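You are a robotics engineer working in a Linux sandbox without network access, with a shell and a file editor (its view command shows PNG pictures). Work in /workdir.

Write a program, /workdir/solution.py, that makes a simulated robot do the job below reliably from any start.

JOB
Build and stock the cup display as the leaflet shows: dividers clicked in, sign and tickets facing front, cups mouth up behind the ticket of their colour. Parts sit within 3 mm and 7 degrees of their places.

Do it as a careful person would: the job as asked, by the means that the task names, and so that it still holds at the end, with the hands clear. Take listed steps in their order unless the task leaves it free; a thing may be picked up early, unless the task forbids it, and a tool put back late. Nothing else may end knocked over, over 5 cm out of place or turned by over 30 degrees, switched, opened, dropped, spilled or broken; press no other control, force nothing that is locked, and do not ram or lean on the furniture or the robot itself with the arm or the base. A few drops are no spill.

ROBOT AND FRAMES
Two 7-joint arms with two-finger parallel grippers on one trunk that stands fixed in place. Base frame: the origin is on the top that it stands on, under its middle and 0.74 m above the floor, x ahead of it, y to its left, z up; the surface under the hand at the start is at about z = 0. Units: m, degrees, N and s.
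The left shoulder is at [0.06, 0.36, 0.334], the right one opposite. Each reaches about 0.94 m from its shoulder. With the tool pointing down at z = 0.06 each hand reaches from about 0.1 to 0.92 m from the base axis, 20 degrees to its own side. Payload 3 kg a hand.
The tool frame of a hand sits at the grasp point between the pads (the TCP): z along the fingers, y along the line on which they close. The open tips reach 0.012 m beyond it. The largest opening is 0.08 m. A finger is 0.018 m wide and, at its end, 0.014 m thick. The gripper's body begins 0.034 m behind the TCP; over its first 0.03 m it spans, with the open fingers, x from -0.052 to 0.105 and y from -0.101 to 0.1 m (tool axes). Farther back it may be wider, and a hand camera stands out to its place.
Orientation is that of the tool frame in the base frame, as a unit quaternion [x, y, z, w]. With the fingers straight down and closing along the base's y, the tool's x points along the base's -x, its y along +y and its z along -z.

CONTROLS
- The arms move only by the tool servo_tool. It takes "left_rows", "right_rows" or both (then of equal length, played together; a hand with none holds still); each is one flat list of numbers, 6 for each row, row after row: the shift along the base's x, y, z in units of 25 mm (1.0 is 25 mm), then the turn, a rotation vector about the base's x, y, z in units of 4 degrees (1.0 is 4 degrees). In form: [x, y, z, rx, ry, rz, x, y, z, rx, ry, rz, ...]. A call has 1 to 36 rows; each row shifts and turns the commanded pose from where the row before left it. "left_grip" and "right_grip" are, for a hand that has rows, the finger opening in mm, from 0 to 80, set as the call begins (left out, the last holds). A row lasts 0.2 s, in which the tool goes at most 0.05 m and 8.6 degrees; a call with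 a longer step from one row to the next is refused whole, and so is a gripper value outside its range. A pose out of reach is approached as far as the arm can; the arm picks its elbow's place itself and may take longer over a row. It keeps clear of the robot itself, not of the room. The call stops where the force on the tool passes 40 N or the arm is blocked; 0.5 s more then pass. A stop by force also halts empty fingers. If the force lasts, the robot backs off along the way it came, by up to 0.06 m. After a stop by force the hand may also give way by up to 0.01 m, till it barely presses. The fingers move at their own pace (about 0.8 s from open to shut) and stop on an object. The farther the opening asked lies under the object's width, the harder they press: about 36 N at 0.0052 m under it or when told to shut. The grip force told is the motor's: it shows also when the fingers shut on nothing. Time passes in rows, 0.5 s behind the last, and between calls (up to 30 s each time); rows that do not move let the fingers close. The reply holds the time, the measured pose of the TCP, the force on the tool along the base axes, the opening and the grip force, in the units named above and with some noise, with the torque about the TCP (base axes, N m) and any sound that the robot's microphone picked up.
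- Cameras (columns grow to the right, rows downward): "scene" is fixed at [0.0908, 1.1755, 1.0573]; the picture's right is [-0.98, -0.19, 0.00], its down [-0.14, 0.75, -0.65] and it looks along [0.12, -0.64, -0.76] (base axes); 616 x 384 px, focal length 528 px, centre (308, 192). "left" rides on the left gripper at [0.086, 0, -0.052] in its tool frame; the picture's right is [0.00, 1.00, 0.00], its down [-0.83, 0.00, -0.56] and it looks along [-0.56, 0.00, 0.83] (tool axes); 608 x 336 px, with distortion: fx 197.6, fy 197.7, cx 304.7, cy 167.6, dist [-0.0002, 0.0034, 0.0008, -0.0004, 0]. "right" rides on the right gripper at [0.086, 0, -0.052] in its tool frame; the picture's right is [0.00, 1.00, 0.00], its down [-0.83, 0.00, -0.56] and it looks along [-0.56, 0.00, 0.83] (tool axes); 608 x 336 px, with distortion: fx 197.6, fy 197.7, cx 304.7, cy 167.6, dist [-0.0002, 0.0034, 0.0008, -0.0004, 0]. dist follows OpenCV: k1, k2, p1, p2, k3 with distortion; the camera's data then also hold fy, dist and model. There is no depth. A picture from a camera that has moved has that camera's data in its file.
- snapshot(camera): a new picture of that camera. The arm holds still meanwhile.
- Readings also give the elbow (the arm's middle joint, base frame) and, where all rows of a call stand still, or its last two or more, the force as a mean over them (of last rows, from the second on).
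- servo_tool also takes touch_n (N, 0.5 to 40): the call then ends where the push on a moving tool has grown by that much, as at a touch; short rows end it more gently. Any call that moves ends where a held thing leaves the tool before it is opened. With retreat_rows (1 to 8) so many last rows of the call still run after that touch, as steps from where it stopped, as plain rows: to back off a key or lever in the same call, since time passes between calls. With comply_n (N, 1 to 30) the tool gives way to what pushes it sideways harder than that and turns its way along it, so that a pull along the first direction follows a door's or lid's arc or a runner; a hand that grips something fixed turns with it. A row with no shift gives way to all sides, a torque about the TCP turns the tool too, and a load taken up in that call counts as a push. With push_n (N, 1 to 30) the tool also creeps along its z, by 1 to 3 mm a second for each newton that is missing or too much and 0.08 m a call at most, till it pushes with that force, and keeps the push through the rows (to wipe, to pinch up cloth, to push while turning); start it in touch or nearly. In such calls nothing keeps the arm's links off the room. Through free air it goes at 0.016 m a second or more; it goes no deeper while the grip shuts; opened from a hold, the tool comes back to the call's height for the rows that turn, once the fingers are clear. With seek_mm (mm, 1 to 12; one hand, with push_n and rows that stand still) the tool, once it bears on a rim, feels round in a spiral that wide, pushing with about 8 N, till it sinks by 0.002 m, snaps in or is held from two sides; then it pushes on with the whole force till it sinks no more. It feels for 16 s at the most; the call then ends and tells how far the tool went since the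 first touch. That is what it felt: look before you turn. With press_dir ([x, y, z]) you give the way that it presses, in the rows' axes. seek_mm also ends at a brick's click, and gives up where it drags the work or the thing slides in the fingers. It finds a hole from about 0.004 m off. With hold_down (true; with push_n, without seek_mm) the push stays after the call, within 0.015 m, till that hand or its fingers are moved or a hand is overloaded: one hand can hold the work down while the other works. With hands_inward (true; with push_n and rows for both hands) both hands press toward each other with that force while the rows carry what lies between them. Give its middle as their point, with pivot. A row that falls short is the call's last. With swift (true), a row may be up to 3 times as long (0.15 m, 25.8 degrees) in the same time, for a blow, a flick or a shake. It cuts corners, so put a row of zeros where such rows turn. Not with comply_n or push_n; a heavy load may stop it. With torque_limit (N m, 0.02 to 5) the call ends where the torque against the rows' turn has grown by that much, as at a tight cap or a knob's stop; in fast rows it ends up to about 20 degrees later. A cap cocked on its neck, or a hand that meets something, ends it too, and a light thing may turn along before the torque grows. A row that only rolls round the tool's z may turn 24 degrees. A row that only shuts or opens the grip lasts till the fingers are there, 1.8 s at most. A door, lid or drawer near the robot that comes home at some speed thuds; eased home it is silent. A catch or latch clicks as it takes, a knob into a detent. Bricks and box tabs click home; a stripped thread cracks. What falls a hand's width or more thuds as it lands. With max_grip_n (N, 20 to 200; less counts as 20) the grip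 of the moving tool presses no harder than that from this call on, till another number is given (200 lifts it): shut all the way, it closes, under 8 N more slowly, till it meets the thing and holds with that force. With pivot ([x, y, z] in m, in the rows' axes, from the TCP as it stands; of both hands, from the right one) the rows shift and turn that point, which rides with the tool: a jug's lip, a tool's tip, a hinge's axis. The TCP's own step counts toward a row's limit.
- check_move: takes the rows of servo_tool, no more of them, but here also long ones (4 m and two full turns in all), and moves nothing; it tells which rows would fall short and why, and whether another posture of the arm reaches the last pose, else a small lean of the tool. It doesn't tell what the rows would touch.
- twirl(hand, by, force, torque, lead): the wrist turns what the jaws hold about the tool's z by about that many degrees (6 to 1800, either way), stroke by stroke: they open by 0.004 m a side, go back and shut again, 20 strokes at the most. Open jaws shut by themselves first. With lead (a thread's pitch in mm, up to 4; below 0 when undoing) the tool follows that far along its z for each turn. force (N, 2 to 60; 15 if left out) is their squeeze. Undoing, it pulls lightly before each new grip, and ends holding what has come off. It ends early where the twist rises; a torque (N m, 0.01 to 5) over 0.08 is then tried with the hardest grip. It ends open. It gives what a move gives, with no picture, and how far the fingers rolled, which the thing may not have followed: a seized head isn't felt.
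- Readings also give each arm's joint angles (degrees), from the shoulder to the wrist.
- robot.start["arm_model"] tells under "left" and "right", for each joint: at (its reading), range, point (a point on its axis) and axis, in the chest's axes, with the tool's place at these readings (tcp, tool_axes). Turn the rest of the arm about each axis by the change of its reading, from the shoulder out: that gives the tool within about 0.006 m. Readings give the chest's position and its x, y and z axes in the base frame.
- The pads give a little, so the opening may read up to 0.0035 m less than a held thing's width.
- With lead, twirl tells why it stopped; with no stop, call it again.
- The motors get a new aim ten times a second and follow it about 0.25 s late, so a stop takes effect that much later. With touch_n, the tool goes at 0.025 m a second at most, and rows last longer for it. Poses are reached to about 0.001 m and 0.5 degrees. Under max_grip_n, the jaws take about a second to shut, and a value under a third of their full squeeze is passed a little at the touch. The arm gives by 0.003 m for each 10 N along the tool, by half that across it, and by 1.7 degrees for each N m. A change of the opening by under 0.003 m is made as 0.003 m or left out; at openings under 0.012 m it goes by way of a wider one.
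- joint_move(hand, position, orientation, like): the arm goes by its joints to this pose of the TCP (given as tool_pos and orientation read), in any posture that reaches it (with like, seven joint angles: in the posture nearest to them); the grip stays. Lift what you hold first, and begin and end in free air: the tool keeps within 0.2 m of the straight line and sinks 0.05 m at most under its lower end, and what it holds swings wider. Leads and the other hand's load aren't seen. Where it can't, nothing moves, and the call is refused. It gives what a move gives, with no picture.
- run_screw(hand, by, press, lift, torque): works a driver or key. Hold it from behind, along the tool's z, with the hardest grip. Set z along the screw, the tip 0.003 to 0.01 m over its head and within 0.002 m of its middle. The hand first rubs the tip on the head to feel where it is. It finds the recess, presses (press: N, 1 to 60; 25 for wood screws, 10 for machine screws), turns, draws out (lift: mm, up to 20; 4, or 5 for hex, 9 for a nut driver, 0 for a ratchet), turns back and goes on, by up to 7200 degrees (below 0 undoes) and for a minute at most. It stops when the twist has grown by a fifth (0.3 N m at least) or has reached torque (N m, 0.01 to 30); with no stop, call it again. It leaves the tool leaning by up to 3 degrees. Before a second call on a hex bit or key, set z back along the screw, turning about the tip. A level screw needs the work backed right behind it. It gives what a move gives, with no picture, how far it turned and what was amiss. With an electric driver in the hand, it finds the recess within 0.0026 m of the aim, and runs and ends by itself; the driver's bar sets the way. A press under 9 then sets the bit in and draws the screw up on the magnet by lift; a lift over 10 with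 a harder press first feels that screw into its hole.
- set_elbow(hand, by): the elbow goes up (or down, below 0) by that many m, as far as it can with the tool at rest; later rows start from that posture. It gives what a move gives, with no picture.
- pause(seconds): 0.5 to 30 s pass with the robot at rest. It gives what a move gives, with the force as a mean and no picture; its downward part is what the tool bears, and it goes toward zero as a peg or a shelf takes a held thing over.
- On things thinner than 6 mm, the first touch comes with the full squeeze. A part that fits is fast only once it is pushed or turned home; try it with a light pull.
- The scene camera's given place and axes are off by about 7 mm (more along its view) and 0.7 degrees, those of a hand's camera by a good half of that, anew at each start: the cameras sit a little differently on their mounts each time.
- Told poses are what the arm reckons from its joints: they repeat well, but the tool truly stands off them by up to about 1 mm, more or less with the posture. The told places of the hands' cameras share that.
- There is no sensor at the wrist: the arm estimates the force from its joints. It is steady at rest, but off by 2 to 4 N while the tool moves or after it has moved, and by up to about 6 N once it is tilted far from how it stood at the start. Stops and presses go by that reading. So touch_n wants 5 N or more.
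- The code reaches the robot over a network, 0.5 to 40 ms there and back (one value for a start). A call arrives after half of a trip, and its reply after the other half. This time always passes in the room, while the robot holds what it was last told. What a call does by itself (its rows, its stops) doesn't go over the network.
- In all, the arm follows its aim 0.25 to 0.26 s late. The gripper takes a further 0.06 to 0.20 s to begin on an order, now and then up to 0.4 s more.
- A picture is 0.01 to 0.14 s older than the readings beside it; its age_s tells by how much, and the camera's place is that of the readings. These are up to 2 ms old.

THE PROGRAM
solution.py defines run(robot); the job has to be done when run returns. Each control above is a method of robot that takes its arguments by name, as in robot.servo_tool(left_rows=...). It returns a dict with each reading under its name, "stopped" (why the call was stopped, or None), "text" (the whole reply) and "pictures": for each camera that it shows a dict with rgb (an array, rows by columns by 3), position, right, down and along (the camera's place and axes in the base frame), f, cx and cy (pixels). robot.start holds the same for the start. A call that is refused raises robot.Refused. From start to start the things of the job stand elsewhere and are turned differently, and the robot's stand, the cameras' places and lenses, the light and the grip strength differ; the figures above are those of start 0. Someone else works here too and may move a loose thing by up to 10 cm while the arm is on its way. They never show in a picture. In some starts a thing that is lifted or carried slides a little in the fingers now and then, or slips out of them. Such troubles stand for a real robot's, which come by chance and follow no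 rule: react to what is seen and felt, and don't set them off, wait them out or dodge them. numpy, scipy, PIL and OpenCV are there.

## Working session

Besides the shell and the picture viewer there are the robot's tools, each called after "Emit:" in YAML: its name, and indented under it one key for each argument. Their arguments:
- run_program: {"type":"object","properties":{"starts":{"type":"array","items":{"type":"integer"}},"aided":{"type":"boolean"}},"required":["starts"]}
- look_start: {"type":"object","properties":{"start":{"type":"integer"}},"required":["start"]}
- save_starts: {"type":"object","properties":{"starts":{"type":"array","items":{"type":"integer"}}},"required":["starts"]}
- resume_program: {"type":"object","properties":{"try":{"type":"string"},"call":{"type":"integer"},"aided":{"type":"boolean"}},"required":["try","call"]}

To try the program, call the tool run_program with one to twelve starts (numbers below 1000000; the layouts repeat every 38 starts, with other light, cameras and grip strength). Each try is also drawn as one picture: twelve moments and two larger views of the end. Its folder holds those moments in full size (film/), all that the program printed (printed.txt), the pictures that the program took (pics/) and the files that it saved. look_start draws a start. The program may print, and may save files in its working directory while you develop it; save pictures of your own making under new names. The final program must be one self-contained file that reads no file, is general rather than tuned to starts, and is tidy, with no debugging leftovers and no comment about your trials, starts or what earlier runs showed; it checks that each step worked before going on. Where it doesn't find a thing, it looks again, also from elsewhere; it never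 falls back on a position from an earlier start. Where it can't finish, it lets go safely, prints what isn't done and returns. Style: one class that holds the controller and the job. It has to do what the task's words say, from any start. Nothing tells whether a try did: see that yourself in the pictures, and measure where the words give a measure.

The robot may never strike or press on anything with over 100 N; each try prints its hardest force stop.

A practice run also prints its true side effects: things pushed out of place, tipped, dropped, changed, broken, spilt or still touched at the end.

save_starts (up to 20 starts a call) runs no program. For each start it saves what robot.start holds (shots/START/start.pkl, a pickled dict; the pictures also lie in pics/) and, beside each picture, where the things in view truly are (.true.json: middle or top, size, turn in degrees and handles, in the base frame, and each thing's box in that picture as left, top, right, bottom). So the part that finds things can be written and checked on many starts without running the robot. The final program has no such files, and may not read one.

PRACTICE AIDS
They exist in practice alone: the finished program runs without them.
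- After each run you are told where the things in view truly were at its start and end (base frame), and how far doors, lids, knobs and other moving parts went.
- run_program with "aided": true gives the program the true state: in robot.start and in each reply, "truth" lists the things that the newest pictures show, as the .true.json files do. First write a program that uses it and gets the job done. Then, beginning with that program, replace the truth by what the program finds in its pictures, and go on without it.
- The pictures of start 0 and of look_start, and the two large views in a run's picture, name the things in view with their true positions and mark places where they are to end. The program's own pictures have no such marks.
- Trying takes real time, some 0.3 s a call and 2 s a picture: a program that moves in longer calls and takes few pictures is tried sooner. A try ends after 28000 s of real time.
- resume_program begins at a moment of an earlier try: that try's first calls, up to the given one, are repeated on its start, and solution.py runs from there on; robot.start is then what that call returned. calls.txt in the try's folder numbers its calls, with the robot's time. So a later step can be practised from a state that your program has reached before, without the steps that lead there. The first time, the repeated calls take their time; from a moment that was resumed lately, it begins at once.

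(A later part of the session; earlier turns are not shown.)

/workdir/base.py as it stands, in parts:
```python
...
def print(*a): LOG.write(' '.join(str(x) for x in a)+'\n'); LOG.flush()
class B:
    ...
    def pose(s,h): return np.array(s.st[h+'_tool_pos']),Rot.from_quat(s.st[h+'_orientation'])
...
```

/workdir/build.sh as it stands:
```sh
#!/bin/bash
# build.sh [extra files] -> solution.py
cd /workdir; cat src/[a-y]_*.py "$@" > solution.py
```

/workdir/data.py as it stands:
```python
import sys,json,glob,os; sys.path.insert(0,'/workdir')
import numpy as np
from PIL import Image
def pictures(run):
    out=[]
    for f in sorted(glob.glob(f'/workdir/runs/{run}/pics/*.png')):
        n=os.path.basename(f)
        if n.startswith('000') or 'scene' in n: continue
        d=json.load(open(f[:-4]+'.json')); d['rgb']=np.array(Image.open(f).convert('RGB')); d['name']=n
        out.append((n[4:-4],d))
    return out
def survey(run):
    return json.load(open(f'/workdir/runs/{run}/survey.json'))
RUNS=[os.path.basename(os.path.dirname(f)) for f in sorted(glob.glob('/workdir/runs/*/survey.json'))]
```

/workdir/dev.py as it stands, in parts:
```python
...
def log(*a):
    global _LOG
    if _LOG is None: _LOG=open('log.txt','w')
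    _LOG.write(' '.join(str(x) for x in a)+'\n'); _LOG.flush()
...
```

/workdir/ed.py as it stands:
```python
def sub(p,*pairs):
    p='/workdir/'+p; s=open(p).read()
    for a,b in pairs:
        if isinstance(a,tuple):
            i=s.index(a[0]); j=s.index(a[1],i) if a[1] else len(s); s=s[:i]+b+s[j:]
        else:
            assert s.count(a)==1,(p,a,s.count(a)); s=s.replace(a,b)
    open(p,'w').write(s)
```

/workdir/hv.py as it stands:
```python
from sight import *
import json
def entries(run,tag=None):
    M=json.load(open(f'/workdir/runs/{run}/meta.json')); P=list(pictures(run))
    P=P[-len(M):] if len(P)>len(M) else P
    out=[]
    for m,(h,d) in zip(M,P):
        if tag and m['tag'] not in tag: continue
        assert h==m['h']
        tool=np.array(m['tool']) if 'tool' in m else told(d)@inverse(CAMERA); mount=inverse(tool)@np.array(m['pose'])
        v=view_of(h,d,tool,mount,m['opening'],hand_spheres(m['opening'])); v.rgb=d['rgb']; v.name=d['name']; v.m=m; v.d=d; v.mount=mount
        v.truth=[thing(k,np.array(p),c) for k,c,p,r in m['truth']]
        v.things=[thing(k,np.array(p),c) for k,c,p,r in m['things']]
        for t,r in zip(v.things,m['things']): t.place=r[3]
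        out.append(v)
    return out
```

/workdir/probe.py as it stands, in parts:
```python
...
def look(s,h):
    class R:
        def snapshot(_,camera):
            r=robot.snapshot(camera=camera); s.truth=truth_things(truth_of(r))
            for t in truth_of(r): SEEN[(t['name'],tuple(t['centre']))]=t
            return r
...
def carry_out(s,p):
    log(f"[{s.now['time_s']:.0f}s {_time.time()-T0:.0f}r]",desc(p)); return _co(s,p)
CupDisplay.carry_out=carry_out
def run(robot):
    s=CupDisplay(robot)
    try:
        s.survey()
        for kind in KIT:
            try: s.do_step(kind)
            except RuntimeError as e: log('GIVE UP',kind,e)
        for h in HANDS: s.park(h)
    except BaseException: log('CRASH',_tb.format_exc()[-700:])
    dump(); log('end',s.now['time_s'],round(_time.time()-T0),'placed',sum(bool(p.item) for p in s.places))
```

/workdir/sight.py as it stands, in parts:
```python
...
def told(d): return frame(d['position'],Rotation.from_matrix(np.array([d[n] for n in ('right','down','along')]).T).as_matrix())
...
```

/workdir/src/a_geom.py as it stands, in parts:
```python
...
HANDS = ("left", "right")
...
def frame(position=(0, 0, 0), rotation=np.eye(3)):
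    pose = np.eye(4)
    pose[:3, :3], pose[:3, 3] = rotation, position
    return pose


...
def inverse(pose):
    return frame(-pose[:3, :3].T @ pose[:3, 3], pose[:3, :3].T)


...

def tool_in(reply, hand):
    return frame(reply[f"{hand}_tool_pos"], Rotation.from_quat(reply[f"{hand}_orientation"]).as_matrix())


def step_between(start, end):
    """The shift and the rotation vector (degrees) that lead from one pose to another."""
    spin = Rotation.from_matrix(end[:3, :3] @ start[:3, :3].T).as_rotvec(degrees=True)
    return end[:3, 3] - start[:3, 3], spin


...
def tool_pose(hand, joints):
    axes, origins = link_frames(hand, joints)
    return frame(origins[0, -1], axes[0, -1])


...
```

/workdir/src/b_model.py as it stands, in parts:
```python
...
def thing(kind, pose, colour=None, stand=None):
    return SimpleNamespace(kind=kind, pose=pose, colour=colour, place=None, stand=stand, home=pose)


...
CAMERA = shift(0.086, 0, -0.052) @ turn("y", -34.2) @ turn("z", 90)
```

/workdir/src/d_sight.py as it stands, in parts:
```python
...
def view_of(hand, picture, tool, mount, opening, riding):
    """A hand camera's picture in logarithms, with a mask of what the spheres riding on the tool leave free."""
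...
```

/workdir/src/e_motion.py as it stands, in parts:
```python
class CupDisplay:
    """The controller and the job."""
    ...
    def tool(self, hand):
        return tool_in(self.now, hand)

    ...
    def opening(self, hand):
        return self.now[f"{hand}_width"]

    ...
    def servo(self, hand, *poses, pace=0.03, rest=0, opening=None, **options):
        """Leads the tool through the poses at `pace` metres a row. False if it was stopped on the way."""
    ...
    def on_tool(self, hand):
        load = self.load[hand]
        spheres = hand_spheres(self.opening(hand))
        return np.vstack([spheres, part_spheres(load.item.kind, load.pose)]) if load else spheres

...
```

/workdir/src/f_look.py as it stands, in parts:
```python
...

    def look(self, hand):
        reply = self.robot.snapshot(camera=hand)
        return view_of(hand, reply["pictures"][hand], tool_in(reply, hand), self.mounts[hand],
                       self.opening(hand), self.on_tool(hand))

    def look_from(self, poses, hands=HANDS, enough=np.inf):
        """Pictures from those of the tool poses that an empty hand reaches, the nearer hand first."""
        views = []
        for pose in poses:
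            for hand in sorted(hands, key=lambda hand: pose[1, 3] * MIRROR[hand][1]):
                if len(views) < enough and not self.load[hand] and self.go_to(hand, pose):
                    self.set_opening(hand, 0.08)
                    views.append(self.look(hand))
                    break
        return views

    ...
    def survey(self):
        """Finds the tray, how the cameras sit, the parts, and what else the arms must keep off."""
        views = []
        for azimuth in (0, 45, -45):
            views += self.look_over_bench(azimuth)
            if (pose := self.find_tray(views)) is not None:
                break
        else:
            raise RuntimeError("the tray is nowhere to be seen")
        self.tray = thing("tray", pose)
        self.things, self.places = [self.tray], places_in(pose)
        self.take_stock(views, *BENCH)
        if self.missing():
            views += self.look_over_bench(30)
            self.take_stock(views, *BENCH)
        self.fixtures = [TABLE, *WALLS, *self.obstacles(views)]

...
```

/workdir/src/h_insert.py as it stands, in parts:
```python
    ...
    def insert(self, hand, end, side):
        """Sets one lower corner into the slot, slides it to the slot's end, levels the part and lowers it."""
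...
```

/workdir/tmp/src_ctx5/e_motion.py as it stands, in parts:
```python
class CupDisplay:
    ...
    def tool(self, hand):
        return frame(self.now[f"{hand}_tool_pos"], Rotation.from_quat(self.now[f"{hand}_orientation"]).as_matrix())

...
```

Emit:
run_program:
  starts: [0,1,2,3,4,5,6,7,8,9,11,12]
  aided: true

```text
start 0: the program ran to its end; ended at 6 s after 4 calls; force stops 0; side effects: none; picture: runs/031_start0/film.png
truly, at the start (base frame, m): front stop middle [0.183, 0.147, 0.03], turned -62.0 degrees; red price ticket middle [0.172, 0.065, 0.023], turned -62.0 degrees; small red cup middle [0.35, 0.06, 0.03], turned -90.0 degrees; small red cup middle [0.536, 0.076, 0.03], turned -97.0 degrees; front stop middle [0.214, 0.087, 0.03], turned -62.0 degrees; yellow price ticket middle [0.203, 0.004, 0.023], turned -62.0 degrees; small yellow cup middle [0.352, -0.035, 0.03], turned -78.0 degrees; small yellow cup middle [0.445, 0.187, 0.03], turned -99.0 degrees; front stop middle [0.246, 0.027, 0.03], turned -62.0 degrees; green price ticket middle [0.14, 0.125, 0.023], turned -62.0 degrees; small green cup middle [0.35, 0.148, 0.03], turned -40.0 degrees; small green cup middle [0.442, 0.056, 0.03], turned -76.0 degrees; header sign middle [0.447, 0.523, 0.08], turned -86.0 degrees; lane divider middle [0.312, 0.508, 0.023], turned -80.0 degrees; lane divider middle [0.205, 0.578, 0.023], turned -91.0 degrees; lane divider middle [0.267, 0.62, 0.023], turned -93.0 degrees
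truly, at the end (base frame, m): front stop middle [0.183, 0.147, 0.03], turned -62.0 degrees; red price ticket middle [0.172, 0.065, 0.023], turned -62.0 degrees; small red cup middle [0.35, 0.06, 0.03], turned -90.0 degrees; small red cup middle [0.536, 0.076, 0.03], turned -97.0 degrees; front stop middle [0.214, 0.087, 0.03], turned -62.0 degrees; yellow price ticket middle [0.203, 0.004, 0.023], turned -62.0 degrees; small yellow cup middle [0.352, -0.035, 0.03], turned -78.0 degrees; small yellow cup middle [0.445, 0.187, 0.03], turned -99.0 degrees; front stop middle [0.246, 0.027, 0.03], turned -62.0 degrees; small green cup middle [0.35, 0.148, 0.03], turned -40.0 degrees; small green cup middle [0.442, 0.056, 0.03], turned -76.0 degrees; header sign middle [0.447, 0.523, 0.08], turned -86.0 degrees; lane divider middle [0.312, 0.508, 0.023], turned -80.0 degrees; lane divider middle [0.205, 0.578, 0.023], turned -91.0 degrees; lane divider middle [0.267, 0.62, 0.023], turned -93.0 degrees; lane divider middle [0.311, 0.662, 0.023], turned -83.0 degrees

start 1: the program ran to its end; ended at 6 s after 4 calls; force stops 0; side effects: none; picture: runs/031_start1/film.png
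truly, at the start (base frame, m): front stop middle [0.159, 0.107, 0.03], turned -58.0 degrees; red price ticket middle [0.155, 0.024, 0.023], turned -58.0 degrees; small red cup middle [0.35, 0.06, 0.03], turned -90.0 degrees; small red cup middle [0.554, 0.011, 0.03], turned -121.0 degrees; front stop middle [0.196, 0.05, 0.03], turned -58.0 degrees; yellow price ticket middle [0.191, -0.034, 0.023], turned -58.0 degrees; small yellow cup middle [0.317, -0.059, 0.03], turned -81.0 degrees; small yellow cup middle [0.448, 0.215, 0.03], turned -93.0 degrees; front stop middle [0.232, -0.008, 0.03], turned -58.0 degrees; green price ticket middle [0.119, 0.081, 0.023], turned -58.0 degrees; small green cup middle [0.35, 0.148, 0.03], turned -40.0 degrees; small green cup middle [0.512, 0.117, 0.03], turned -55.0 degrees; header sign middle [0.429, 0.627, 0.08], turned -78.0 degrees; lane divider middle [0.221, 0.487, 0.023], turned -90.0 degrees; lane divider middle [0.288, 0.541, 0.023], turned -89.0 degrees; lane divider middle [0.266, 0.6, 0.004], turned 86.0 degrees
truly, at the end (base frame, m): front stop middle [0.159, 0.107, 0.03], turned -58.0 degrees; red price ticket middle [0.155, 0.024, 0.023], turned -58.0 degrees; small red cup middle [0.35, 0.06, 0.03], turned -90.0 degrees; small red cup middle [0.554, 0.011, 0.03], turned -121.0 degrees; front stop middle [0.196, 0.05, 0.03], turned -58.0 degrees; yellow price ticket middle [0.191, -0.034, 0.023], turned -58.0 degrees; small yellow cup middle [0.317, -0.059, 0.03], turned -81.0 degrees; small yellow cup middle [0.448, 0.215, 0.03], turned -93.0 degrees; front stop middle [0.232, -0.008, 0.03], turned -58.0 degrees; green price ticket middle [0.119, 0.081, 0.023], turned -58.0 degrees; small green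 cup middle [0.35, 0.148, 0.03], turned -40.0 degrees; small green cup middle [0.512, 0.117, 0.03], turned -55.0 degrees; header sign middle [0.429, 0.627, 0.08], turned -78.0 degrees; lane divider middle [0.221, 0.487, 0.023], turned -90.0 degrees; lane divider middle [0.288, 0.541, 0.023], turned -89.0 degrees; lane divider middle [0.266, 0.6, 0.004], turned 86.0 degrees

start 2: the program ran to its end; ended at 6 s after 5 calls; force stops 0; side effects: none; picture: runs/031_start2/film.png
truly, at the start (base frame, m): front stop middle [0.179, 0.136, 0.03], turned -96.0 degrees; red price ticket middle [0.124, 0.073, 0.023], turned -96.0 degrees; small red cup middle [0.336, 0.057, 0.03], turned -87.0 degrees; small red cup middle [0.562, 0.087, 0.03], turned -109.0 degrees; front stop middle [0.172, 0.068, 0.03], turned -96.0 degrees; yellow price ticket middle [0.117, 0.006, 0.023], turned -96.0 degrees; small yellow cup middle [0.33, -0.044, 0.03], turned -94.0 degrees; small yellow cup middle [0.453, 0.155, 0.03], turned -87.0 degrees; front stop middle [0.165, 0.001, 0.03], turned -96.0 degrees; green price ticket middle [0.132, 0.141, 0.023], turned -96.0 degrees; small green cup middle [0.318, 0.145, 0.03], turned -37.0 degrees; small green cup middle [0.46, 0.019, 0.03], turned -76.0 degrees; header sign middle [0.434, 0.598, 0.08], turned -97.0 degrees; lane divider middle [0.192, 0.504, 0.023], turned -72.0 degrees; lane divider middle [0.307, 0.571, 0.023], turned -87.0 degrees; lane divider middle [0.302, 0.617, 0.023], turned -98.0 degrees
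truly, at the end (base frame, m): front stop middle [0.179, 0.136, 0.03], turned -96.0 degrees; red price ticket middle [0.124, 0.073, 0.023], turned -96.0 degrees; small red cup middle [0.336, 0.057, 0.03], turned -87.0 degrees; small red cup middle [0.562, 0.087, 0.03], turned -109.0 degrees; front stop middle [0.172, 0.068, 0.03], turned -96.0 degrees; yellow price ticket middle [0.117, 0.006, 0.023], turned -96.0 degrees; small yellow cup middle [0.33, -0.044, 0.03], turned -94.0 degrees; small yellow cup middle [0.453, 0.155, 0.03], turned -87.0 degrees; front stop middle [0.165, 0.001, 0.03], turned -96.0 degrees; green price ticket middle [0.132, 0.141, 0.023], turned -96.0 degrees; small green cup middle [0.318, 0.145, 0.03], turned -37.0 degrees; small green cup middle [0.46, 0.019, 0.03], turned -76.0 degrees; header sign middle [0.434, 0.598, 0.08], turned -97.0 degrees; lane divider middle [0.192, 0.504, 0.023], turned -72.0 degrees; lane divider middle [0.307, 0.571, 0.023], turned -87.0 degrees; lane divider middle [0.302, 0.617, 0.023], turned -98.0 degrees

start 3: the program ran to its end; ended at 5 s after 4 calls; force stops 0; side effects: none; picture: runs/031_start3/film.png
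truly, at the start (base frame, m): front stop middle [0.215, -0.101, 0.03], turned -127.0 degrees; red price ticket middle [0.136, -0.127, 0.023], turned -127.0 degrees; small red cup middle [0.35, -0.14, 0.03], turned -90.0 degrees; small red cup middle [0.521, -0.243, 0.03], turned -93.0 degrees; front stop middle [0.174, -0.156, 0.03], turned -127.0 degrees; yellow price ticket middle [0.095, -0.182, 0.023], turned -127.0 degrees; small yellow cup middle [0.302, -0.263, 0.03], turned -83.0 degrees; small yellow cup middle [0.452, -0.024, 0.03], turned -112.0 degrees; front stop middle [0.134, -0.211, 0.03], turned -127.0 degrees; green price ticket middle [0.176, -0.073, 0.023], turned -127.0 degrees; small green cup middle [0.348, -0.052, 0.03], turned -43.0 degrees; small green cup middle [0.446, -0.13, 0.03], turned -92.0 degrees; header sign middle [0.454, 0.43, 0.08], turned -74.0 degrees; lane divider middle [0.262, 0.294, 0.004], turned -88.0 degrees; lane divider middle [0.275, 0.359, 0.023], turned -90.0 degrees; lane divider middle [0.298, 0.389, 0.023], turned -92.0 degrees
truly, at the end (base frame, m): front stop middle [0.215, -0.101, 0.03], turned -127.0 degrees; red price ticket middle [0.136, -0.127, 0.023], turned -127.0 degrees; small red cup middle [0.35, -0.14, 0.03], turned -90.0 degrees; small red cup middle [0.521, -0.243, 0.03], turned -93.0 degrees; front stop middle [0.174, -0.156, 0.03], turned -127.0 degrees; yellow price ticket middle [0.095, -0.182, 0.023], turned -127.0 degrees; small yellow cup middle [0.302, -0.263, 0.03], turned -83.0 degrees; small yellow cup middle [0.452, -0.024, 0.03], turned -112.0 degrees; front stop middle [0.134, -0.211, 0.03], turned -127.0 degrees; green price ticket middle [0.176, -0.073, 0.023], turned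 -127.0 degrees; small green cup middle [0.348, -0.052, 0.03], turned -43.0 degrees; small green cup middle [0.446, -0.13, 0.03], turned -92.0 degrees; header sign middle [0.454, 0.43, 0.08], turned -74.0 degrees; lane divider middle [0.262, 0.294, 0.004], turned -88.0 degrees; lane divider middle [0.275, 0.359, 0.023], turned -90.0 degrees; lane divider middle [0.298, 0.389, 0.023], turned -92.0 degrees

start 4: the program ran to its end; ended at 4 s after 4 calls; force stops 0; side effects: none; picture: runs/031_start4/film.png
truly, at the start (base frame, m): front stop middle [0.239, -0.226, 0.03], turned -86.0 degrees; red price ticket middle [0.196, -0.297, 0.023], turned -86.0 degrees; small red cup middle [0.35, -0.29, 0.03], turned -90.0 degrees; small red cup middle [0.491, -0.394, 0.03], turned -87.0 degrees; front stop middle [0.244, -0.293, 0.03], turned -86.0 degrees; yellow price ticket middle [0.201, -0.365, 0.023], turned -86.0 degrees; small yellow cup middle [0.358, -0.396, 0.03], turned -70.0 degrees; small yellow cup middle [0.45, -0.177, 0.03], turned -83.0 degrees; front stop middle [0.249, -0.361, 0.03], turned -86.0 degrees; green price ticket middle [0.191, -0.229, 0.023], turned -86.0 degrees; small green cup middle [0.347, -0.203, 0.03], turned -37.0 degrees; small green cup middle [0.442, -0.29, 0.03], turned -65.0 degrees; header sign middle [0.429, 0.266, 0.08], turned -96.0 degrees; lane divider middle [0.274, 0.172, 0.023], turned -89.0 degrees; lane divider middle [0.256, 0.201, 0.023], turned -90.0 degrees; lane divider middle [0.308, 0.137, 0.023], turned -86.0 degrees
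truly, at the end (base frame, m): front stop middle [0.239, -0.226, 0.03], turned -86.0 degrees; red price ticket middle [0.196, -0.297, 0.023], turned -86.0 degrees; small red cup middle [0.35, -0.29, 0.03], turned -90.0 degrees; small red cup middle [0.491, -0.394, 0.03], turned -87.0 degrees; front stop middle [0.244, -0.293, 0.03], turned -86.0 degrees; yellow price ticket middle [0.201, -0.365, 0.023], turned -86.0 degrees; small yellow cup middle [0.358, -0.396, 0.03], turned -70.0 degrees; small yellow cup middle [0.45, -0.177, 0.03], turned -83.0 degrees; front stop middle [0.249, -0.361, 0.03], turned -86.0 degrees; green price ticket middle [0.191, -0.229, 0.023], turned -86.0 degrees; small green cup middle [0.347, -0.203, 0.03], turned -37.0 degrees; small green cup middle [0.442, -0.29, 0.03], turned -65.0 degrees; header sign middle [0.429, 0.266, 0.08], turned -96.0 degrees; lane divider middle [0.274, 0.172, 0.023], turned -89.0 degrees; lane divider middle [0.256, 0.201, 0.023], turned -90.0 degrees; lane divider middle [0.308, 0.137, 0.023], turned -86.0 degrees

start 5: the program ran to its end; ended at 5 s after 4 calls; force stops 0; side effects: none; picture: runs/031_start5/film.png
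truly, at the start (base frame, m): front stop middle [0.194, -0.091, 0.03], turned -94.0 degrees; red price ticket middle [0.142, -0.156, 0.023], turned -94.0 degrees; small red cup middle [0.35, -0.14, 0.03], turned -90.0 degrees; small red cup middle [0.441, -0.258, 0.03], turned -81.0 degrees; front stop middle [0.19, -0.159, 0.03], turned -94.0 degrees; yellow price ticket middle [0.138, -0.224, 0.023], turned -94.0 degrees; small yellow cup middle [0.345, -0.269, 0.03], turned -48.0 degrees; small yellow cup middle [0.457, -0.015, 0.03], turned 94.0 degrees; front stop middle [0.186, -0.227, 0.03], turned -94.0 degrees; green price ticket middle [0.146, -0.088, 0.023], turned -94.0 degrees; small green cup middle [0.35, -0.052, 0.03], turned -40.0 degrees; small green cup middle [0.524, -0.126, 0.03], turned -95.0 degrees; header sign middle [0.406, 0.435, 0.08], turned -91.0 degrees; lane divider middle [0.291, 0.3, 0.023], turned -79.0 degrees; lane divider middle [0.271, 0.359, 0.023], turned -98.0 degrees; lane divider middle [0.253, 0.406, 0.023], turned -82.0 degrees
truly, at the end (base frame, m): front stop middle [0.194, -0.091, 0.03], turned -94.0 degrees; red price ticket middle [0.142, -0.156, 0.023], turned -94.0 degrees; small red cup middle [0.35, -0.14, 0.03], turned -90.0 degrees; small red cup middle [0.441, -0.258, 0.03], turned -81.0 degrees; front stop middle [0.19, -0.159, 0.03], turned -94.0 degrees; yellow price ticket middle [0.138, -0.224, 0.023], turned -94.0 degrees; small yellow cup middle [0.345, -0.269, 0.03], turned -48.0 degrees; small yellow cup middle [0.457, -0.015, 0.03], turned 94.0 degrees; front stop middle [0.186, -0.227, 0.03], turned -94.0 degrees; green price ticket middle [0.146, -0.088, 0.023], turned -94.0 degrees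; small green cup middle [0.35, -0.052, 0.03], turned -40.0 degrees; small green cup middle [0.524, -0.126, 0.03], turned -95.0 degrees; header sign middle [0.406, 0.435, 0.08], turned -91.0 degrees; lane divider middle [0.291, 0.3, 0.023], turned -79.0 degrees; lane divider middle [0.271, 0.359, 0.023], turned -98.0 degrees; lane divider middle [0.253, 0.406, 0.023], turned -82.0 degrees

start 6: the program ran to its end; ended at 5 s after 5 calls; force stops 0; side effects: none; picture: runs/031_start6/film.png
truly, at the start (base frame, m): front stop middle [0.232, -0.264, 0.03], turned -92.0 degrees; red price ticket middle [0.182, -0.331, 0.023], turned -92.0 degrees; small red cup middle [0.35, -0.34, 0.03], turned -90.0 degrees; small red cup middle [0.445, -0.442, 0.03], turned -120.0 degrees; front stop middle [0.23, -0.332, 0.03], turned -92.0 degrees; yellow price ticket middle [0.179, -0.399, 0.023], turned -92.0 degrees; small yellow cup middle [0.335, -0.477, 0.03], turned -81.0 degrees; small yellow cup middle [0.462, -0.24, 0.03], turned -69.0 degrees; front stop middle [0.227, -0.4, 0.03], turned -92.0 degrees; green price ticket middle [0.184, -0.263, 0.023], turned -92.0 degrees; small green cup middle [0.327, -0.249, 0.03], turned -41.0 degrees; small green cup middle [0.445, -0.332, 0.03], turned -64.0 degrees; header sign middle [0.462, 0.217, 0.08], turned -101.0 degrees; lane divider middle [0.284, 0.085, 0.023], turned -92.0 degrees; lane divider middle [0.307, 0.152, 0.004], turned 97.0 degrees; lane divider middle [0.301, 0.214, 0.023], turned -96.0 degrees
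truly, at the end (base frame, m): front stop middle [0.232, -0.264, 0.03], turned -92.0 degrees; red price ticket middle [0.182, -0.331, 0.023], turned -92.0 degrees; small red cup middle [0.35, -0.34, 0.03], turned -90.0 degrees; small red cup middle [0.445, -0.442, 0.03], turned -120.0 degrees; front stop middle [0.23, -0.332, 0.03], turned -92.0 degrees; yellow price ticket middle [0.179, -0.399, 0.023], turned -92.0 degrees; small yellow cup middle [0.335, -0.477, 0.03], turned -81.0 degrees; small yellow cup middle [0.462, -0.24, 0.03], turned -69.0 degrees; front stop middle [0.227, -0.4, 0.03], turned -92.0 degrees; green price ticket middle [0.184, -0.263, 0.023], turned -92.0 degrees; small green cup middle [0.327, -0.249, 0.03], turned -41.0 degrees; small green cup middle [0.445, -0.332, 0.03], turned -64.0 degrees; header sign middle [0.462, 0.217, 0.08], turned -101.0 degrees; lane divider middle [0.284, 0.085, 0.023], turned -92.0 degrees; lane divider middle [0.307, 0.152, 0.004], turned 97.0 degrees; lane divider middle [0.301, 0.214, 0.023], turned -96.0 degrees

start 7: the program ran to its end; ended at 4 s after 4 calls; force stops 0; side effects: none; picture: runs/031_start7/film.png
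truly, at the start (base frame, m): front stop middle [0.248, -0.174, 0.03], turned -102.0 degrees; red price ticket middle [0.187, -0.23, 0.023], turned -102.0 degrees; small red cup middle [0.325, -0.231, 0.03], turned -77.0 degrees; small red cup middle [0.544, -0.242, 0.03], turned -82.0 degrees; front stop middle [0.234, -0.24, 0.03], turned -102.0 degrees; small yellow cup middle [0.434, -0.336, 0.03], turned -41.0 degrees; small yellow cup middle [0.478, -0.124, 0.03], turned 60.0 degrees; front stop middle [0.219, -0.307, 0.03], turned -102.0 degrees; green price ticket middle [0.201, -0.164, 0.023], turned -102.0 degrees; small green cup middle [0.36, -0.136, 0.03], turned 93.0 degrees; small green cup middle [0.44, -0.242, 0.03], turned -88.0 degrees; header sign middle [0.466, 0.223, 0.08], turned -98.0 degrees; lane divider middle [0.221, 0.195, 0.023], turned -78.0 degrees; lane divider middle [0.306, 0.262, 0.023], turned -95.0 degrees; lane divider middle [0.246, 0.316, 0.023], turned -86.0 degrees; lane divider middle [0.228, 0.375, 0.023], turned -97.0 degrees
truly, at the end (base frame, m): front stop middle [0.248, -0.174, 0.03], turned -102.0 degrees; red price ticket middle [0.187, -0.23, 0.023], turned -102.0 degrees; small red cup middle [0.325, -0.231, 0.03], turned -77.0 degrees; small red cup middle [0.544, -0.242, 0.03], turned -82.0 degrees; front stop middle [0.234, -0.24, 0.03], turned -102.0 degrees; small yellow cup middle [0.434, -0.336, 0.03], turned -41.0 degrees; small yellow cup middle [0.478, -0.124, 0.03], turned 60.0 degrees; front stop middle [0.219, -0.307, 0.03], turned -102.0 degrees; green price ticket middle [0.201, -0.164, 0.023], turned -102.0 degrees; small green cup middle [0.36, -0.136, 0.03], turned 93.0 degrees; small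 green cup middle [0.44, -0.242, 0.03], turned -88.0 degrees; header sign middle [0.466, 0.223, 0.08], turned -98.0 degrees; lane divider middle [0.221, 0.195, 0.023], turned -78.0 degrees; lane divider middle [0.306, 0.262, 0.023], turned -95.0 degrees; lane divider middle [0.246, 0.316, 0.023], turned -86.0 degrees; lane divider middle [0.228, 0.375, 0.023], turned -97.0 degrees

start 8: the program ran to its end; ended at 5 s after 4 calls; force stops 0; side effects: none; picture: runs/031_start8/film.png
truly, at the start (base frame, m): front stop middle [0.217, 0.197, 0.03], turned -123.0 degrees; red price ticket middle [0.139, 0.166, 0.023], turned -123.0 degrees; small red cup middle [0.346, 0.159, 0.03], turned -96.0 degrees; small red cup middle [0.476, 0.038, 0.03], turned -104.0 degrees; front stop middle [0.18, 0.14, 0.03], turned -123.0 degrees; yellow price ticket middle [0.103, 0.109, 0.023], turned -123.0 degrees; small yellow cup middle [0.306, 0.017, 0.03], turned -80.0 degrees; small yellow cup middle [0.456, 0.317, 0.03], turned 110.0 degrees; front stop middle [0.143, 0.083, 0.03], turned -123.0 degrees; green price ticket middle [0.176, 0.223, 0.023], turned -123.0 degrees; small green cup middle [0.35, 0.248, 0.03], turned -40.0 degrees; small green cup middle [0.486, 0.188, 0.03], turned -77.0 degrees; header sign middle [0.418, 0.728, 0.08], turned -78.0 degrees; lane divider middle [0.175, 0.609, 0.023], turned -73.0 degrees; lane divider middle [0.207, 0.661, 0.023], turned -88.0 degrees; lane divider middle [0.229, 0.711, 0.023], turned -103.0 degrees
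truly, at the end (base frame, m): front stop middle [0.217, 0.197, 0.03], turned -123.0 degrees; red price ticket middle [0.139, 0.166, 0.023], turned -123.0 degrees; small red cup middle [0.346, 0.159, 0.03], turned -96.0 degrees; small red cup middle [0.476, 0.038, 0.03], turned -104.0 degrees; front stop middle [0.18, 0.14, 0.03], turned -123.0 degrees; yellow price ticket middle [0.103, 0.109, 0.023], turned -123.0 degrees; small yellow cup middle [0.306, 0.017, 0.03], turned -80.0 degrees; small yellow cup middle [0.456, 0.317, 0.03], turned 110.0 degrees; front stop middle [0.143, 0.083, 0.03], turned -123.0 degrees; green price ticket middle [0.176, 0.223, 0.023], turned -123.0 degrees; small green cup middle [0.35, 0.248, 0.03], turned -40.0 degrees; small green cup middle [0.486, 0.188, 0.03], turned -77.0 degrees; header sign middle [0.418, 0.728, 0.08], turned -78.0 degrees; lane divider middle [0.175, 0.609, 0.023], turned -73.0 degrees; lane divider middle [0.207, 0.661, 0.023], turned -88.0 degrees; lane divider middle [0.229, 0.711, 0.023], turned -103.0 degrees

start 9: the program ran to its end; ended at 5 s after 4 calls; force stops 0; side effects: none; picture: runs/031_start9/film.png
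truly, at the start (base frame, m): front stop middle [0.175, -0.052, 0.03], turned -59.0 degrees; red price ticket middle [0.169, -0.135, 0.023], turned -59.0 degrees; small red cup middle [0.365, -0.141, 0.03], turned -87.0 degrees; small red cup middle [0.544, -0.174, 0.03], turned -143.0 degrees; front stop middle [0.21, -0.11, 0.03], turned -59.0 degrees; yellow price ticket middle [0.204, -0.193, 0.023], turned -59.0 degrees; small yellow cup middle [0.341, -0.231, 0.03], turned -71.0 degrees; small yellow cup middle [0.464, -0.045, 0.03], turned -105.0 degrees; front stop middle [0.245, -0.169, 0.03], turned -59.0 degrees; green price ticket middle [0.134, -0.077, 0.023], turned -59.0 degrees; small green cup middle [0.35, -0.052, 0.03], turned -40.0 degrees; small green cup middle [0.446, -0.146, 0.03], turned -86.0 degrees; header sign middle [0.435, 0.44, 0.08], turned -105.0 degrees; lane divider middle [0.272, 0.294, 0.023], turned -82.0 degrees; lane divider middle [0.26, 0.352, 0.023], turned -99.0 degrees; lane divider middle [0.275, 0.41, 0.023], turned -93.0 degrees
truly, at the end (base frame, m): front stop middle [0.175, -0.052, 0.03], turned -59.0 degrees; red price ticket middle [0.169, -0.135, 0.023], turned -59.0 degrees; small red cup middle [0.365, -0.141, 0.03], turned -87.0 degrees; small red cup middle [0.544, -0.174, 0.03], turned -143.0 degrees; front stop middle [0.21, -0.11, 0.03], turned -59.0 degrees; yellow price ticket middle [0.204, -0.193, 0.023], turned -59.0 degrees; small yellow cup middle [0.341, -0.231, 0.03], turned -71.0 degrees; small yellow cup middle [0.464, -0.045, 0.03], turned -105.0 degrees; front stop middle [0.245, -0.169, 0.03], turned -59.0 degrees; green price ticket middle [0.134, -0.077, 0.023], turned -59.0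 degrees; small green cup middle [0.35, -0.052, 0.03], turned -40.0 degrees; small green cup middle [0.446, -0.146, 0.03], turned -86.0 degrees; header sign middle [0.435, 0.44, 0.08], turned -105.0 degrees; lane divider middle [0.272, 0.294, 0.023], turned -82.0 degrees; lane divider middle [0.26, 0.352, 0.023], turned -99.0 degrees; lane divider middle [0.275, 0.41, 0.023], turned -93.0 degrees

start 11: the program ran to its end; ended at 7 s after 4 calls; force stops 0; side effects: none; picture: runs/031_start11/film.png
truly, at the start (base frame, m): front stop middle [0.142, 0.156, 0.03], turned -95.0 degrees; red price ticket middle [0.088, 0.093, 0.023], turned -95.0 degrees; small red cup middle [0.249, 0.038, 0.03], turned -74.0 degrees; small red cup middle [0.558, -0.095, 0.03], turned -89.0 degrees; front stop middle [0.136, 0.089, 0.03], turned -95.0 degrees; small yellow cup middle [0.217, -0.167, 0.03], turned -37.0 degrees; small yellow cup middle [0.453, 0.07, 0.03], turned -86.0 degrees; front stop middle [0.13, 0.021, 0.03], turned -95.0 degrees; green price ticket middle [0.094, 0.161, 0.023], turned -95.0 degrees; small green cup middle [0.348, 0.016, 0.03], turned -37.0 degrees; small green cup middle [0.432, -0.096, 0.03], turned -82.0 degrees; header sign middle [0.482, 0.486, 0.08], turned -83.0 degrees; lane divider middle [0.276, 0.41, 0.023], turned -85.0 degrees; lane divider middle [0.152, 0.469, 0.023], turned -89.0 degrees; lane divider middle [0.313, 0.482, 0.023], turned -74.0 degrees; lane divider middle [0.25, 0.584, 0.023], turned -110.0 degrees
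truly, at the end (base frame, m): front stop middle [0.142, 0.156, 0.03], turned -95.0 degrees; red price ticket middle [0.088, 0.093, 0.023], turned -95.0 degrees; small red cup middle [0.249, 0.038, 0.03], turned -74.0 degrees; small red cup middle [0.558, -0.095, 0.03], turned -89.0 degrees; front stop middle [0.136, 0.089, 0.03], turned -95.0 degrees; small yellow cup middle [0.217, -0.167, 0.03], turned -37.0 degrees; small yellow cup middle [0.453, 0.07, 0.03], turned -86.0 degrees; front stop middle [0.13, 0.021, 0.03], turned -95.0 degrees; green price ticket middle [0.094, 0.161, 0.023], turned -95.0 degrees; small green cup middle [0.348, 0.016, 0.03], turned -37.0 degrees; small green cup middle [0.432, -0.096, 0.03], turned -82.0 degrees; header sign middle [0.482, 0.486, 0.08], turned -83.0 degrees; lane divider middle [0.276, 0.41, 0.023], turned -85.0 degrees; lane divider middle [0.152, 0.469, 0.023], turned -89.0 degrees; lane divider middle [0.313, 0.482, 0.023], turned -74.0 degrees; lane divider middle [0.25, 0.584, 0.023], turned -110.0 degrees

start 12: the program ran to its end; ended at 4 s after 4 calls; force stops 0; side effects: none; picture: runs/031_start12/film.png
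truly, at the start (base frame, m): front stop middle [0.246, -0.172, 0.03], turned -95.0 degrees; red price ticket middle [0.192, -0.235, 0.023], turned -95.0 degrees; small red cup middle [0.314, -0.24, 0.03], turned -93.0 degrees; small red cup middle [0.458, -0.336, 0.03], turned -138.0 degrees; front stop middle [0.239, -0.24, 0.03], turned -95.0 degrees; yellow price ticket middle [0.185, -0.303, 0.023], turned -95.0 degrees; small yellow cup middle [0.36, -0.331, 0.03], turned -72.0 degrees; small yellow cup middle [0.45, -0.099, 0.03], turned -88.0 degrees; front stop middle [0.233, -0.307, 0.03], turned -95.0 degrees; green price ticket middle [0.198, -0.167, 0.023], turned -95.0 degrees; small green cup middle [0.337, -0.15, 0.03], turned -38.0 degrees; small green cup middle [0.436, -0.225, 0.03], turned -86.0 degrees; header sign middle [0.426, 0.32, 0.08], turned -101.0 degrees; lane divider middle [0.258, 0.202, 0.023], turned -65.0 degrees; lane divider middle [0.275, 0.258, 0.023], turned -90.0 degrees; lane divider middle [0.292, 0.297, 0.004], turned -85.0 degrees
truly, at the end (base frame, m): front stop middle [0.246, -0.172, 0.03], turned -95.0 degrees; red price ticket middle [0.192, -0.235, 0.023], turned -95.0 degrees; small red cup middle [0.314, -0.24, 0.03], turned -93.0 degrees; small red cup middle [0.458, -0.336, 0.03], turned -138.0 degrees; front stop middle [0.239, -0.24, 0.03], turned -95.0 degrees; yellow price ticket middle [0.185, -0.303, 0.023], turned -95.0 degrees; small yellow cup middle [0.36, -0.331, 0.03], turned -72.0 degrees; small yellow cup middle [0.45, -0.099, 0.03], turned -88.0 degrees; front stop middle [0.233, -0.307, 0.03], turned -95.0 degrees; green price ticket middle [0.198, -0.167, 0.023], turned -95.0 degrees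; small green cup middle [0.337, -0.15, 0.03], turned -38.0 degrees; small green cup middle [0.436, -0.225, 0.03], turned -86.0 degrees; header sign middle [0.426, 0.32, 0.08], turned -101.0 degrees; lane divider middle [0.258, 0.202, 0.023], turned -65.0 degrees; lane divider middle [0.275, 0.258, 0.023], turned -90.0 degrees; lane divider middle [0.292, 0.297, 0.004], turned -85.0 degrees
```

```bash
cd /workdir && tail -8 runs/031_start0/log.txt | cut -c1-160; ls runs/031_start0/pics; cat runs/031_start0/pics/00[1-9]*.json | head -c 700
```

```text
    return view_of(hand, reply["pictures"][hand], tool_in(reply, hand), self.mounts[hand],
                                                  ~~~~~~~^^^^^^^^^^^^^
  File "solution.py", line 56, in tool_in
    return frame(reply[f"{hand}_tool_pos"], Rotation.from_quat(reply[f"{hand}_orientation"]).as_matrix())
                 ~~~~~^^^^^^^^^^^^^^^^^^^^
KeyError: 'left_tool_pos'

end 6.2 8 placed 0
000_left.json
000_left.png
000_right.json
000_right.png
000_scene.json
000_scene.png
005_left.json
005_left.png
{"position": [0.4111, 0.0988, 0.3721], "right": [-0.0037, 1.0, -0.0004], "down": [0.9772, 0.0037, 0.2126], "along": [0.2126, 0.0004, -0.9772], "f": 197.6, "cx": 304.7, "cy": 167.6, "fy": 197.7, "dist": [-0.0002, 0.0034, 0.0008, -0.0004, 0], "model": "radial", "age_s": 0.02}
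```

```bash
cd /workdir && python3 - <<'E'
from ed import sub
sub('src/f_look.py',(('    def look(self, hand):','    def look_from'),'''    def look(self, hand):
        self.servo(hand, rest=1)
        picture = self.robot.snapshot(camera=hand)["pictures"][hand]
        return view_of(hand, picture, self.tool(hand), self.mounts[hand], self.opening(hand), self.on_tool(hand))

'''))
sub('src/a_geom.py',(('def tool_in(','def step_between'),''))
sub('src/e_motion.py',('        return tool_in(self.now, hand)','        return frame(self.now[f"{hand}_tool_pos"], Rotation.from_quat(self.now[f"{hand}_orientation"]).as_matrix())'))
sub('probe.py',("""            r=robot.snapshot(camera=camera); s.truth""","""            r=robot.snapshot(camera=camera); LAST['keys']=list(r); s.truth"""),
("""    log(f"[{s.now['time_s']:.0f}s {_time""","""    if s.now['time_s']>LIMIT: raise SystemExit(LAST['keys'])
    log(f"[{s.now['time_s']:.0f}s {_time"""),("SEEN={}\n","SEEN={}; LIMIT=160\n"))
E
./build.sh dev.py probe.py
```

```text
(no output)
```

Emit:
run_program:
  starts: [9]
  aided: true

```text
start 9: the program ran to its end; ended at 4 s after 3 calls; force stops 0; side effects: none; picture: runs/032_start9/film.png
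truly, at the start (base frame, m): front stop middle [0.175, -0.052, 0.03], turned -59.0 degrees; red price ticket middle [0.169, -0.135, 0.023], turned -59.0 degrees; small red cup middle [0.365, -0.141, 0.03], turned -87.0 degrees; small red cup middle [0.544, -0.174, 0.03], turned -143.0 degrees; front stop middle [0.21, -0.11, 0.03], turned -59.0 degrees; yellow price ticket middle [0.204, -0.193, 0.023], turned -59.0 degrees; small yellow cup middle [0.341, -0.231, 0.03], turned -71.0 degrees; small yellow cup middle [0.464, -0.045, 0.03], turned -105.0 degrees; front stop middle [0.245, -0.169, 0.03], turned -59.0 degrees; green price ticket middle [0.134, -0.077, 0.023], turned -59.0 degrees; small green cup middle [0.35, -0.052, 0.03], turned -40.0 degrees; small green cup middle [0.446, -0.146, 0.03], turned -86.0 degrees; header sign middle [0.435, 0.44, 0.08], turned -105.0 degrees; lane divider middle [0.272, 0.294, 0.023], turned -82.0 degrees; lane divider middle [0.26, 0.352, 0.023], turned -99.0 degrees; lane divider middle [0.275, 0.41, 0.023], turned -93.0 degrees
truly, at the end (base frame, m): front stop middle [0.175, -0.052, 0.03], turned -59.0 degrees; red price ticket middle [0.169, -0.135, 0.023], turned -59.0 degrees; small red cup middle [0.365, -0.141, 0.03], turned -87.0 degrees; small red cup middle [0.544, -0.174, 0.03], turned -143.0 degrees; front stop middle [0.21, -0.11, 0.03], turned -59.0 degrees; yellow price ticket middle [0.204, -0.193, 0.023], turned -59.0 degrees; small yellow cup middle [0.341, -0.231, 0.03], turned -71.0 degrees; small yellow cup middle [0.464, -0.045, 0.03], turned -105.0 degrees; front stop middle [0.245, -0.169, 0.03], turned -59.0 degrees; green price ticket middle [0.134, -0.077, 0.023], turned -59.0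 degrees; small green cup middle [0.35, -0.052, 0.03], turned -40.0 degrees; small green cup middle [0.446, -0.146, 0.03], turned -86.0 degrees; header sign middle [0.435, 0.44, 0.08], turned -105.0 degrees; lane divider middle [0.272, 0.294, 0.023], turned -82.0 degrees; lane divider middle [0.26, 0.352, 0.023], turned -99.0 degrees; lane divider middle [0.275, 0.41, 0.023], turned -93.0 degrees
```

```bash
cd /workdir && grep -v '^  File\|^    [a-z~^].*(.*)\|~~' runs/032_start9/log.txt | cut -c1-170; cat > tmp/t26.py <<'E'
import sys; sys.path.insert(0,'/workdir')
from hv import *
np.set_printoptions(suppress=True,linewidth=200)
V=entries(sys.argv[1])
for h in HANDS:
    D=np.array([np.r_[(inverse(v.tool)@told(v.d))[:3,3]*1e3,Rotation.from_matrix((inverse(v.tool@CAMERA)@told(v.d))[:3,:3]).as_rotvec(degrees=True)] for v in V if v.hand==h]); print(h,len(D),D.mean(0).round(2),D.std(0).round(2))
E
python3 tmp/t26.py 032_start9
```

```text
CRASH ^^^^^^^^^^
               ^^^^^^^^^^^^^^^^^^^^^
AttributeError: 'R' object has no attribute 'servo_tool'

end 3.8 4 placed 0
left 0 nan nan
right 0 nan nan/workdir/tmp/t26.py:6: RuntimeWarning: Mean of empty slice.
  D=np.array([np.r_[(inverse(v.tool)@told(v.d))[:3,3]*1e3,Rotation.from_matrix((inverse(v.tool@CAMERA)@told(v.d))[:3,:3]).as_rotvec(degrees=True)] for v in V if v.hand==h]); print(h,len(D),D.mean(0).round(2),D.std(0).round(2))
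numpy/_core/_methods.py:144: RuntimeWarning: invalid value encountered in scalar divide
  ret = ret.dtype.type(ret / rcount)
numpy/_core/_methods.py:222: RuntimeWarning: Degrees of freedom <= 0 for slice
  ret = _var(a, axis=axis, dtype=dtype, out=out, ddof=ddof,
numpy/_core/_methods.py:180: RuntimeWarning: invalid value encountered in divide
  arrmean = um.true_divide(arrmean, div, out=arrmean,
numpy/_core/_methods.py:214: RuntimeWarning: invalid value encountered in scalar divide
  ret = ret.dtype.type(ret / rcount)
```

```bash
cd /workdir && python3 - <<'E'
from ed import sub
sub('probe.py',("""    class R:
""","""    class R:
        def __getattr__(_,n): return getattr(robot,n)
"""),("    s=CupDisplay(robot)\n","    s=CupDisplay(robot); LAST['s']=s\n"))
E
cat > smoke.py <<'E'
"smoke.py run start: kinematic mock that replays the nearest recorded picture"
import sys,os,inspect; sys.path.insert(0,'/workdir')
import numpy as np, solution as S, mock, data
from sight import told
class M(mock.Mock):
    def snapshot(s,camera):
        T=S.tool_pose(camera,s.q[camera])@S.CAMERA
        d=min((d for h,d in s.P if h==camera),key=lambda d:np.abs(told(d)-T).sum()); return {'pictures':{camera:d}}
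    def servo_tool(s,**k):
        for h in S.HANDS:
            if k.get(h+'_grip')==0:
                f=next((f.frame for f in inspect.stack(0) if f.function=='grip'),None)
                if f: k[h+'_grip']=f.f_locals['hold'].width*1000
        s.st['time_s']+=1
        if k.get('touch_n')==5 and np.random.rand()<.3:
            return s.out('touch')
        r=super().servo_tool(**k); r['text']='heard: snap' if k.get('rest',1) and np.random.rand()<.3 else ''; return r
np.random.seed(1); os.makedirs('/workdir/tmp/smoke',exist_ok=True); os.chdir('/workdir/tmp/smoke')
m=M(S,int(sys.argv[2])); m.P=data.pictures(sys.argv[1]); S.LIMIT=1e9; S.run(m)
E
./build.sh dev.py probe.py; time timeout 550 python3 smoke.py 030_start14 14 2>&1 | tail -20 | cut -c1-150; grep -E "SURVEY|CRASH|GIVE|Error|^end" tmp/smoke/log.txt | cut -c1-150 | tail -22
```

```text
Trying again: no way to bring a divider to its place.
SURVEY tray [ 282.3 -132.2] 0.11 missing ['divider', 'stop', 'ticket', 'cup', 'sign'] maxerr 0 unmatched 0 fixtures 6 lying 0 100s 26r
  RECOVER 100s RuntimeError: no way to bring a divider to its place  [('r', array([ 473.8, -109.4,  291.3]), np.float64(80.0))]
CRASH ^^^^
    raise RuntimeError(f"no way to bring a {kind} to its place")
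RuntimeError: no way to bring a divider to its place
TypeError: cannot unpack non-iterable NoneType object
end 102.0 26 placed 0
real	0m26.009s
user	0m26.082s
sys	0m1.143s
```

```bash
cd /workdir && python3 - <<'E'
from ed import sub
sub('src/f_look.py',("        self.tray = thing(\"tray\", pose)\n","        self.tray, self.trouble = thing(\"tray\", pose), pose[:2, 3]\n"))
sub('smoke.py',("; return {'pictures'","; '-v' in sys.argv and print(camera,T[:3,3].round(3),told(d)[:3,3].round(3),np.abs(told(d)-T).sum().round(3)); return {'pictures'"))
E
./build.sh dev.py probe.py; timeout 20 python3 -u smoke.py 030_start14 14 -v 2>&1 | head -20 | cut -c1-150
```

```text
left [0.411 0.1   0.372] [0.412 0.099 0.372] 0.012
left [0.411 0.3   0.372] [0.412 0.299 0.372] 0.007
left [0.411 0.5   0.372] [0.411 0.499 0.372] 0.004
left [0.411 0.7   0.372] [0.411 0.7   0.372] 0.004
left [0.221 0.7   0.372] [0.221 0.699 0.372] 0.008
left [0.221 0.5   0.372] [0.221 0.5   0.372] 0.017
left [0.221 0.3   0.372] [0.222 0.3   0.372] 0.014
left [0.221 0.1   0.372] [0.221 0.099 0.372] 0.012
right [ 0.221 -0.1    0.372] [ 0.22  -0.101  0.372] 0.018
right [ 0.221 -0.3    0.372] [ 0.22  -0.301  0.372] 0.013
right [ 0.221 -0.5    0.372] [ 0.22  -0.501  0.372] 0.007
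right [ 0.411 -0.5    0.372] [ 0.41  -0.501  0.372] 0.011
right [ 0.411 -0.3    0.372] [ 0.41  -0.3    0.372] 0.009
right [ 0.411 -0.1    0.372] [ 0.41  -0.101  0.372] 0.009
right [ 0.28  -0.235  0.282] [0.301 0.026 0.282] 0.291
right [ 0.28  -0.029  0.282] [0.3   0.232 0.282] 0.294
left [ 0.28  -0.235  0.282] [0.301 0.026 0.283] 0.294
left [ 0.28  -0.029  0.282] [0.302 0.232 0.282] 0.29
left [0.434 0.044 0.372] [0.412 0.099 0.372] 2.264
left [0.434 0.244 0.372] [0.412 0.299 0.372] 2.27
```

```bash
cd /workdir && sed -i 's/np.abs(told(d)-T).sum());/np.abs(told(d)-T).sum()+int(d["name"].split("_")[0])*2e-4);/' smoke.py && time timeout 550 python3 smoke.py 030_start14 14 2>&1 | tail -12 | cut -c1-150; grep -E "SURVEY|CRASH|GIVE|^[A-Za-z]*Error|^end" tmp/smoke/log.txt | cut -c1-150 | tail -12
```

```text
Trying again: a ticket is not where it was let go.
Trying again: a ticket is no longer where it was.
Trying again: a ticket is no longer where it was.
Trying again: a ticket is no longer where it was.
Trying again: a cup is not where it was let go.
Trying again: a cup is not where it was let go.
Trying again: a cup is not where it was let go.
Trying again: a cup is no longer where it was.
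Trying again: a sign is not where it was let go.
Trying again: a sign is not where it was let go.
Trying again: a sign is not where it was let go.
Trying again: a sign is not where it was let go.
SURVEY tray [301.3 131.6] 0.10 missing [] maxerr 0 unmatched 17 fixtures 104 lying 0 36s 13r
GIVE UP ticket a ticket is no longer where it was
GIVE UP cup a cup is no longer where it was
GIVE UP sign a sign is not where it was let go
end 709.0 81 placed 7
real	1m21.380s
user	1m20.962s
sys	0m1.407s
```

Emit:
run_program:
  starts: [9]
  aided: true

```text
start 9: the program ran to its end; ended at 206 s after 155 calls; force stops 0; side effects: none; picture: runs/033_start9/film.png
truly, at the start (base frame, m): front stop middle [0.175, -0.052, 0.03], turned -59.0 degrees; red price ticket middle [0.169, -0.135, 0.023], turned -59.0 degrees; small red cup middle [0.365, -0.141, 0.03], turned -87.0 degrees; small red cup middle [0.544, -0.174, 0.03], turned -143.0 degrees; front stop middle [0.21, -0.11, 0.03], turned -59.0 degrees; yellow price ticket middle [0.204, -0.193, 0.023], turned -59.0 degrees; small yellow cup middle [0.341, -0.231, 0.03], turned -71.0 degrees; small yellow cup middle [0.464, -0.045, 0.03], turned -105.0 degrees; front stop middle [0.245, -0.169, 0.03], turned -59.0 degrees; green price ticket middle [0.134, -0.077, 0.023], turned -59.0 degrees; small green cup middle [0.35, -0.052, 0.03], turned -40.0 degrees; small green cup middle [0.446, -0.146, 0.03], turned -86.0 degrees; header sign middle [0.435, 0.44, 0.08], turned -105.0 degrees; lane divider middle [0.272, 0.294, 0.023], turned -82.0 degrees; lane divider middle [0.26, 0.352, 0.023], turned -99.0 degrees; lane divider middle [0.275, 0.41, 0.023], turned -93.0 degrees
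truly, at the end (base frame, m): front stop middle [0.175, -0.052, 0.03], turned -59.0 degrees; red price ticket middle [0.169, -0.135, 0.023], turned -59.0 degrees; small red cup middle [0.365, -0.141, 0.03], turned -87.0 degrees; small red cup middle [0.544, -0.174, 0.03], turned -143.0 degrees; front stop middle [0.21, -0.11, 0.03], turned -59.0 degrees; yellow price ticket middle [0.204, -0.193, 0.023], turned -59.0 degrees; small yellow cup middle [0.341, -0.231, 0.03], turned -71.0 degrees; small yellow cup middle [0.464, -0.045, 0.03], turned -105.0 degrees; front stop middle [0.245, -0.169, 0.03], turned -59.0 degrees; green price ticket middle [0.134, -0.077, 0.023], turned -59.0 degrees; small green cup middle [0.35, -0.052, 0.03], turned -40.0 degrees; small green cup middle [0.446, -0.146, 0.03], turned -86.0 degrees; header sign middle [0.435, 0.44, 0.08], turned -105.0 degrees; lane divider middle [0.303, 0.025, 0.029], turned -90.0 degrees; lane divider middle [0.302, 0.095, 0.029], turned -90.0 degrees; lane divider middle [0.275, 0.41, 0.023], turned -93.0 degrees
```

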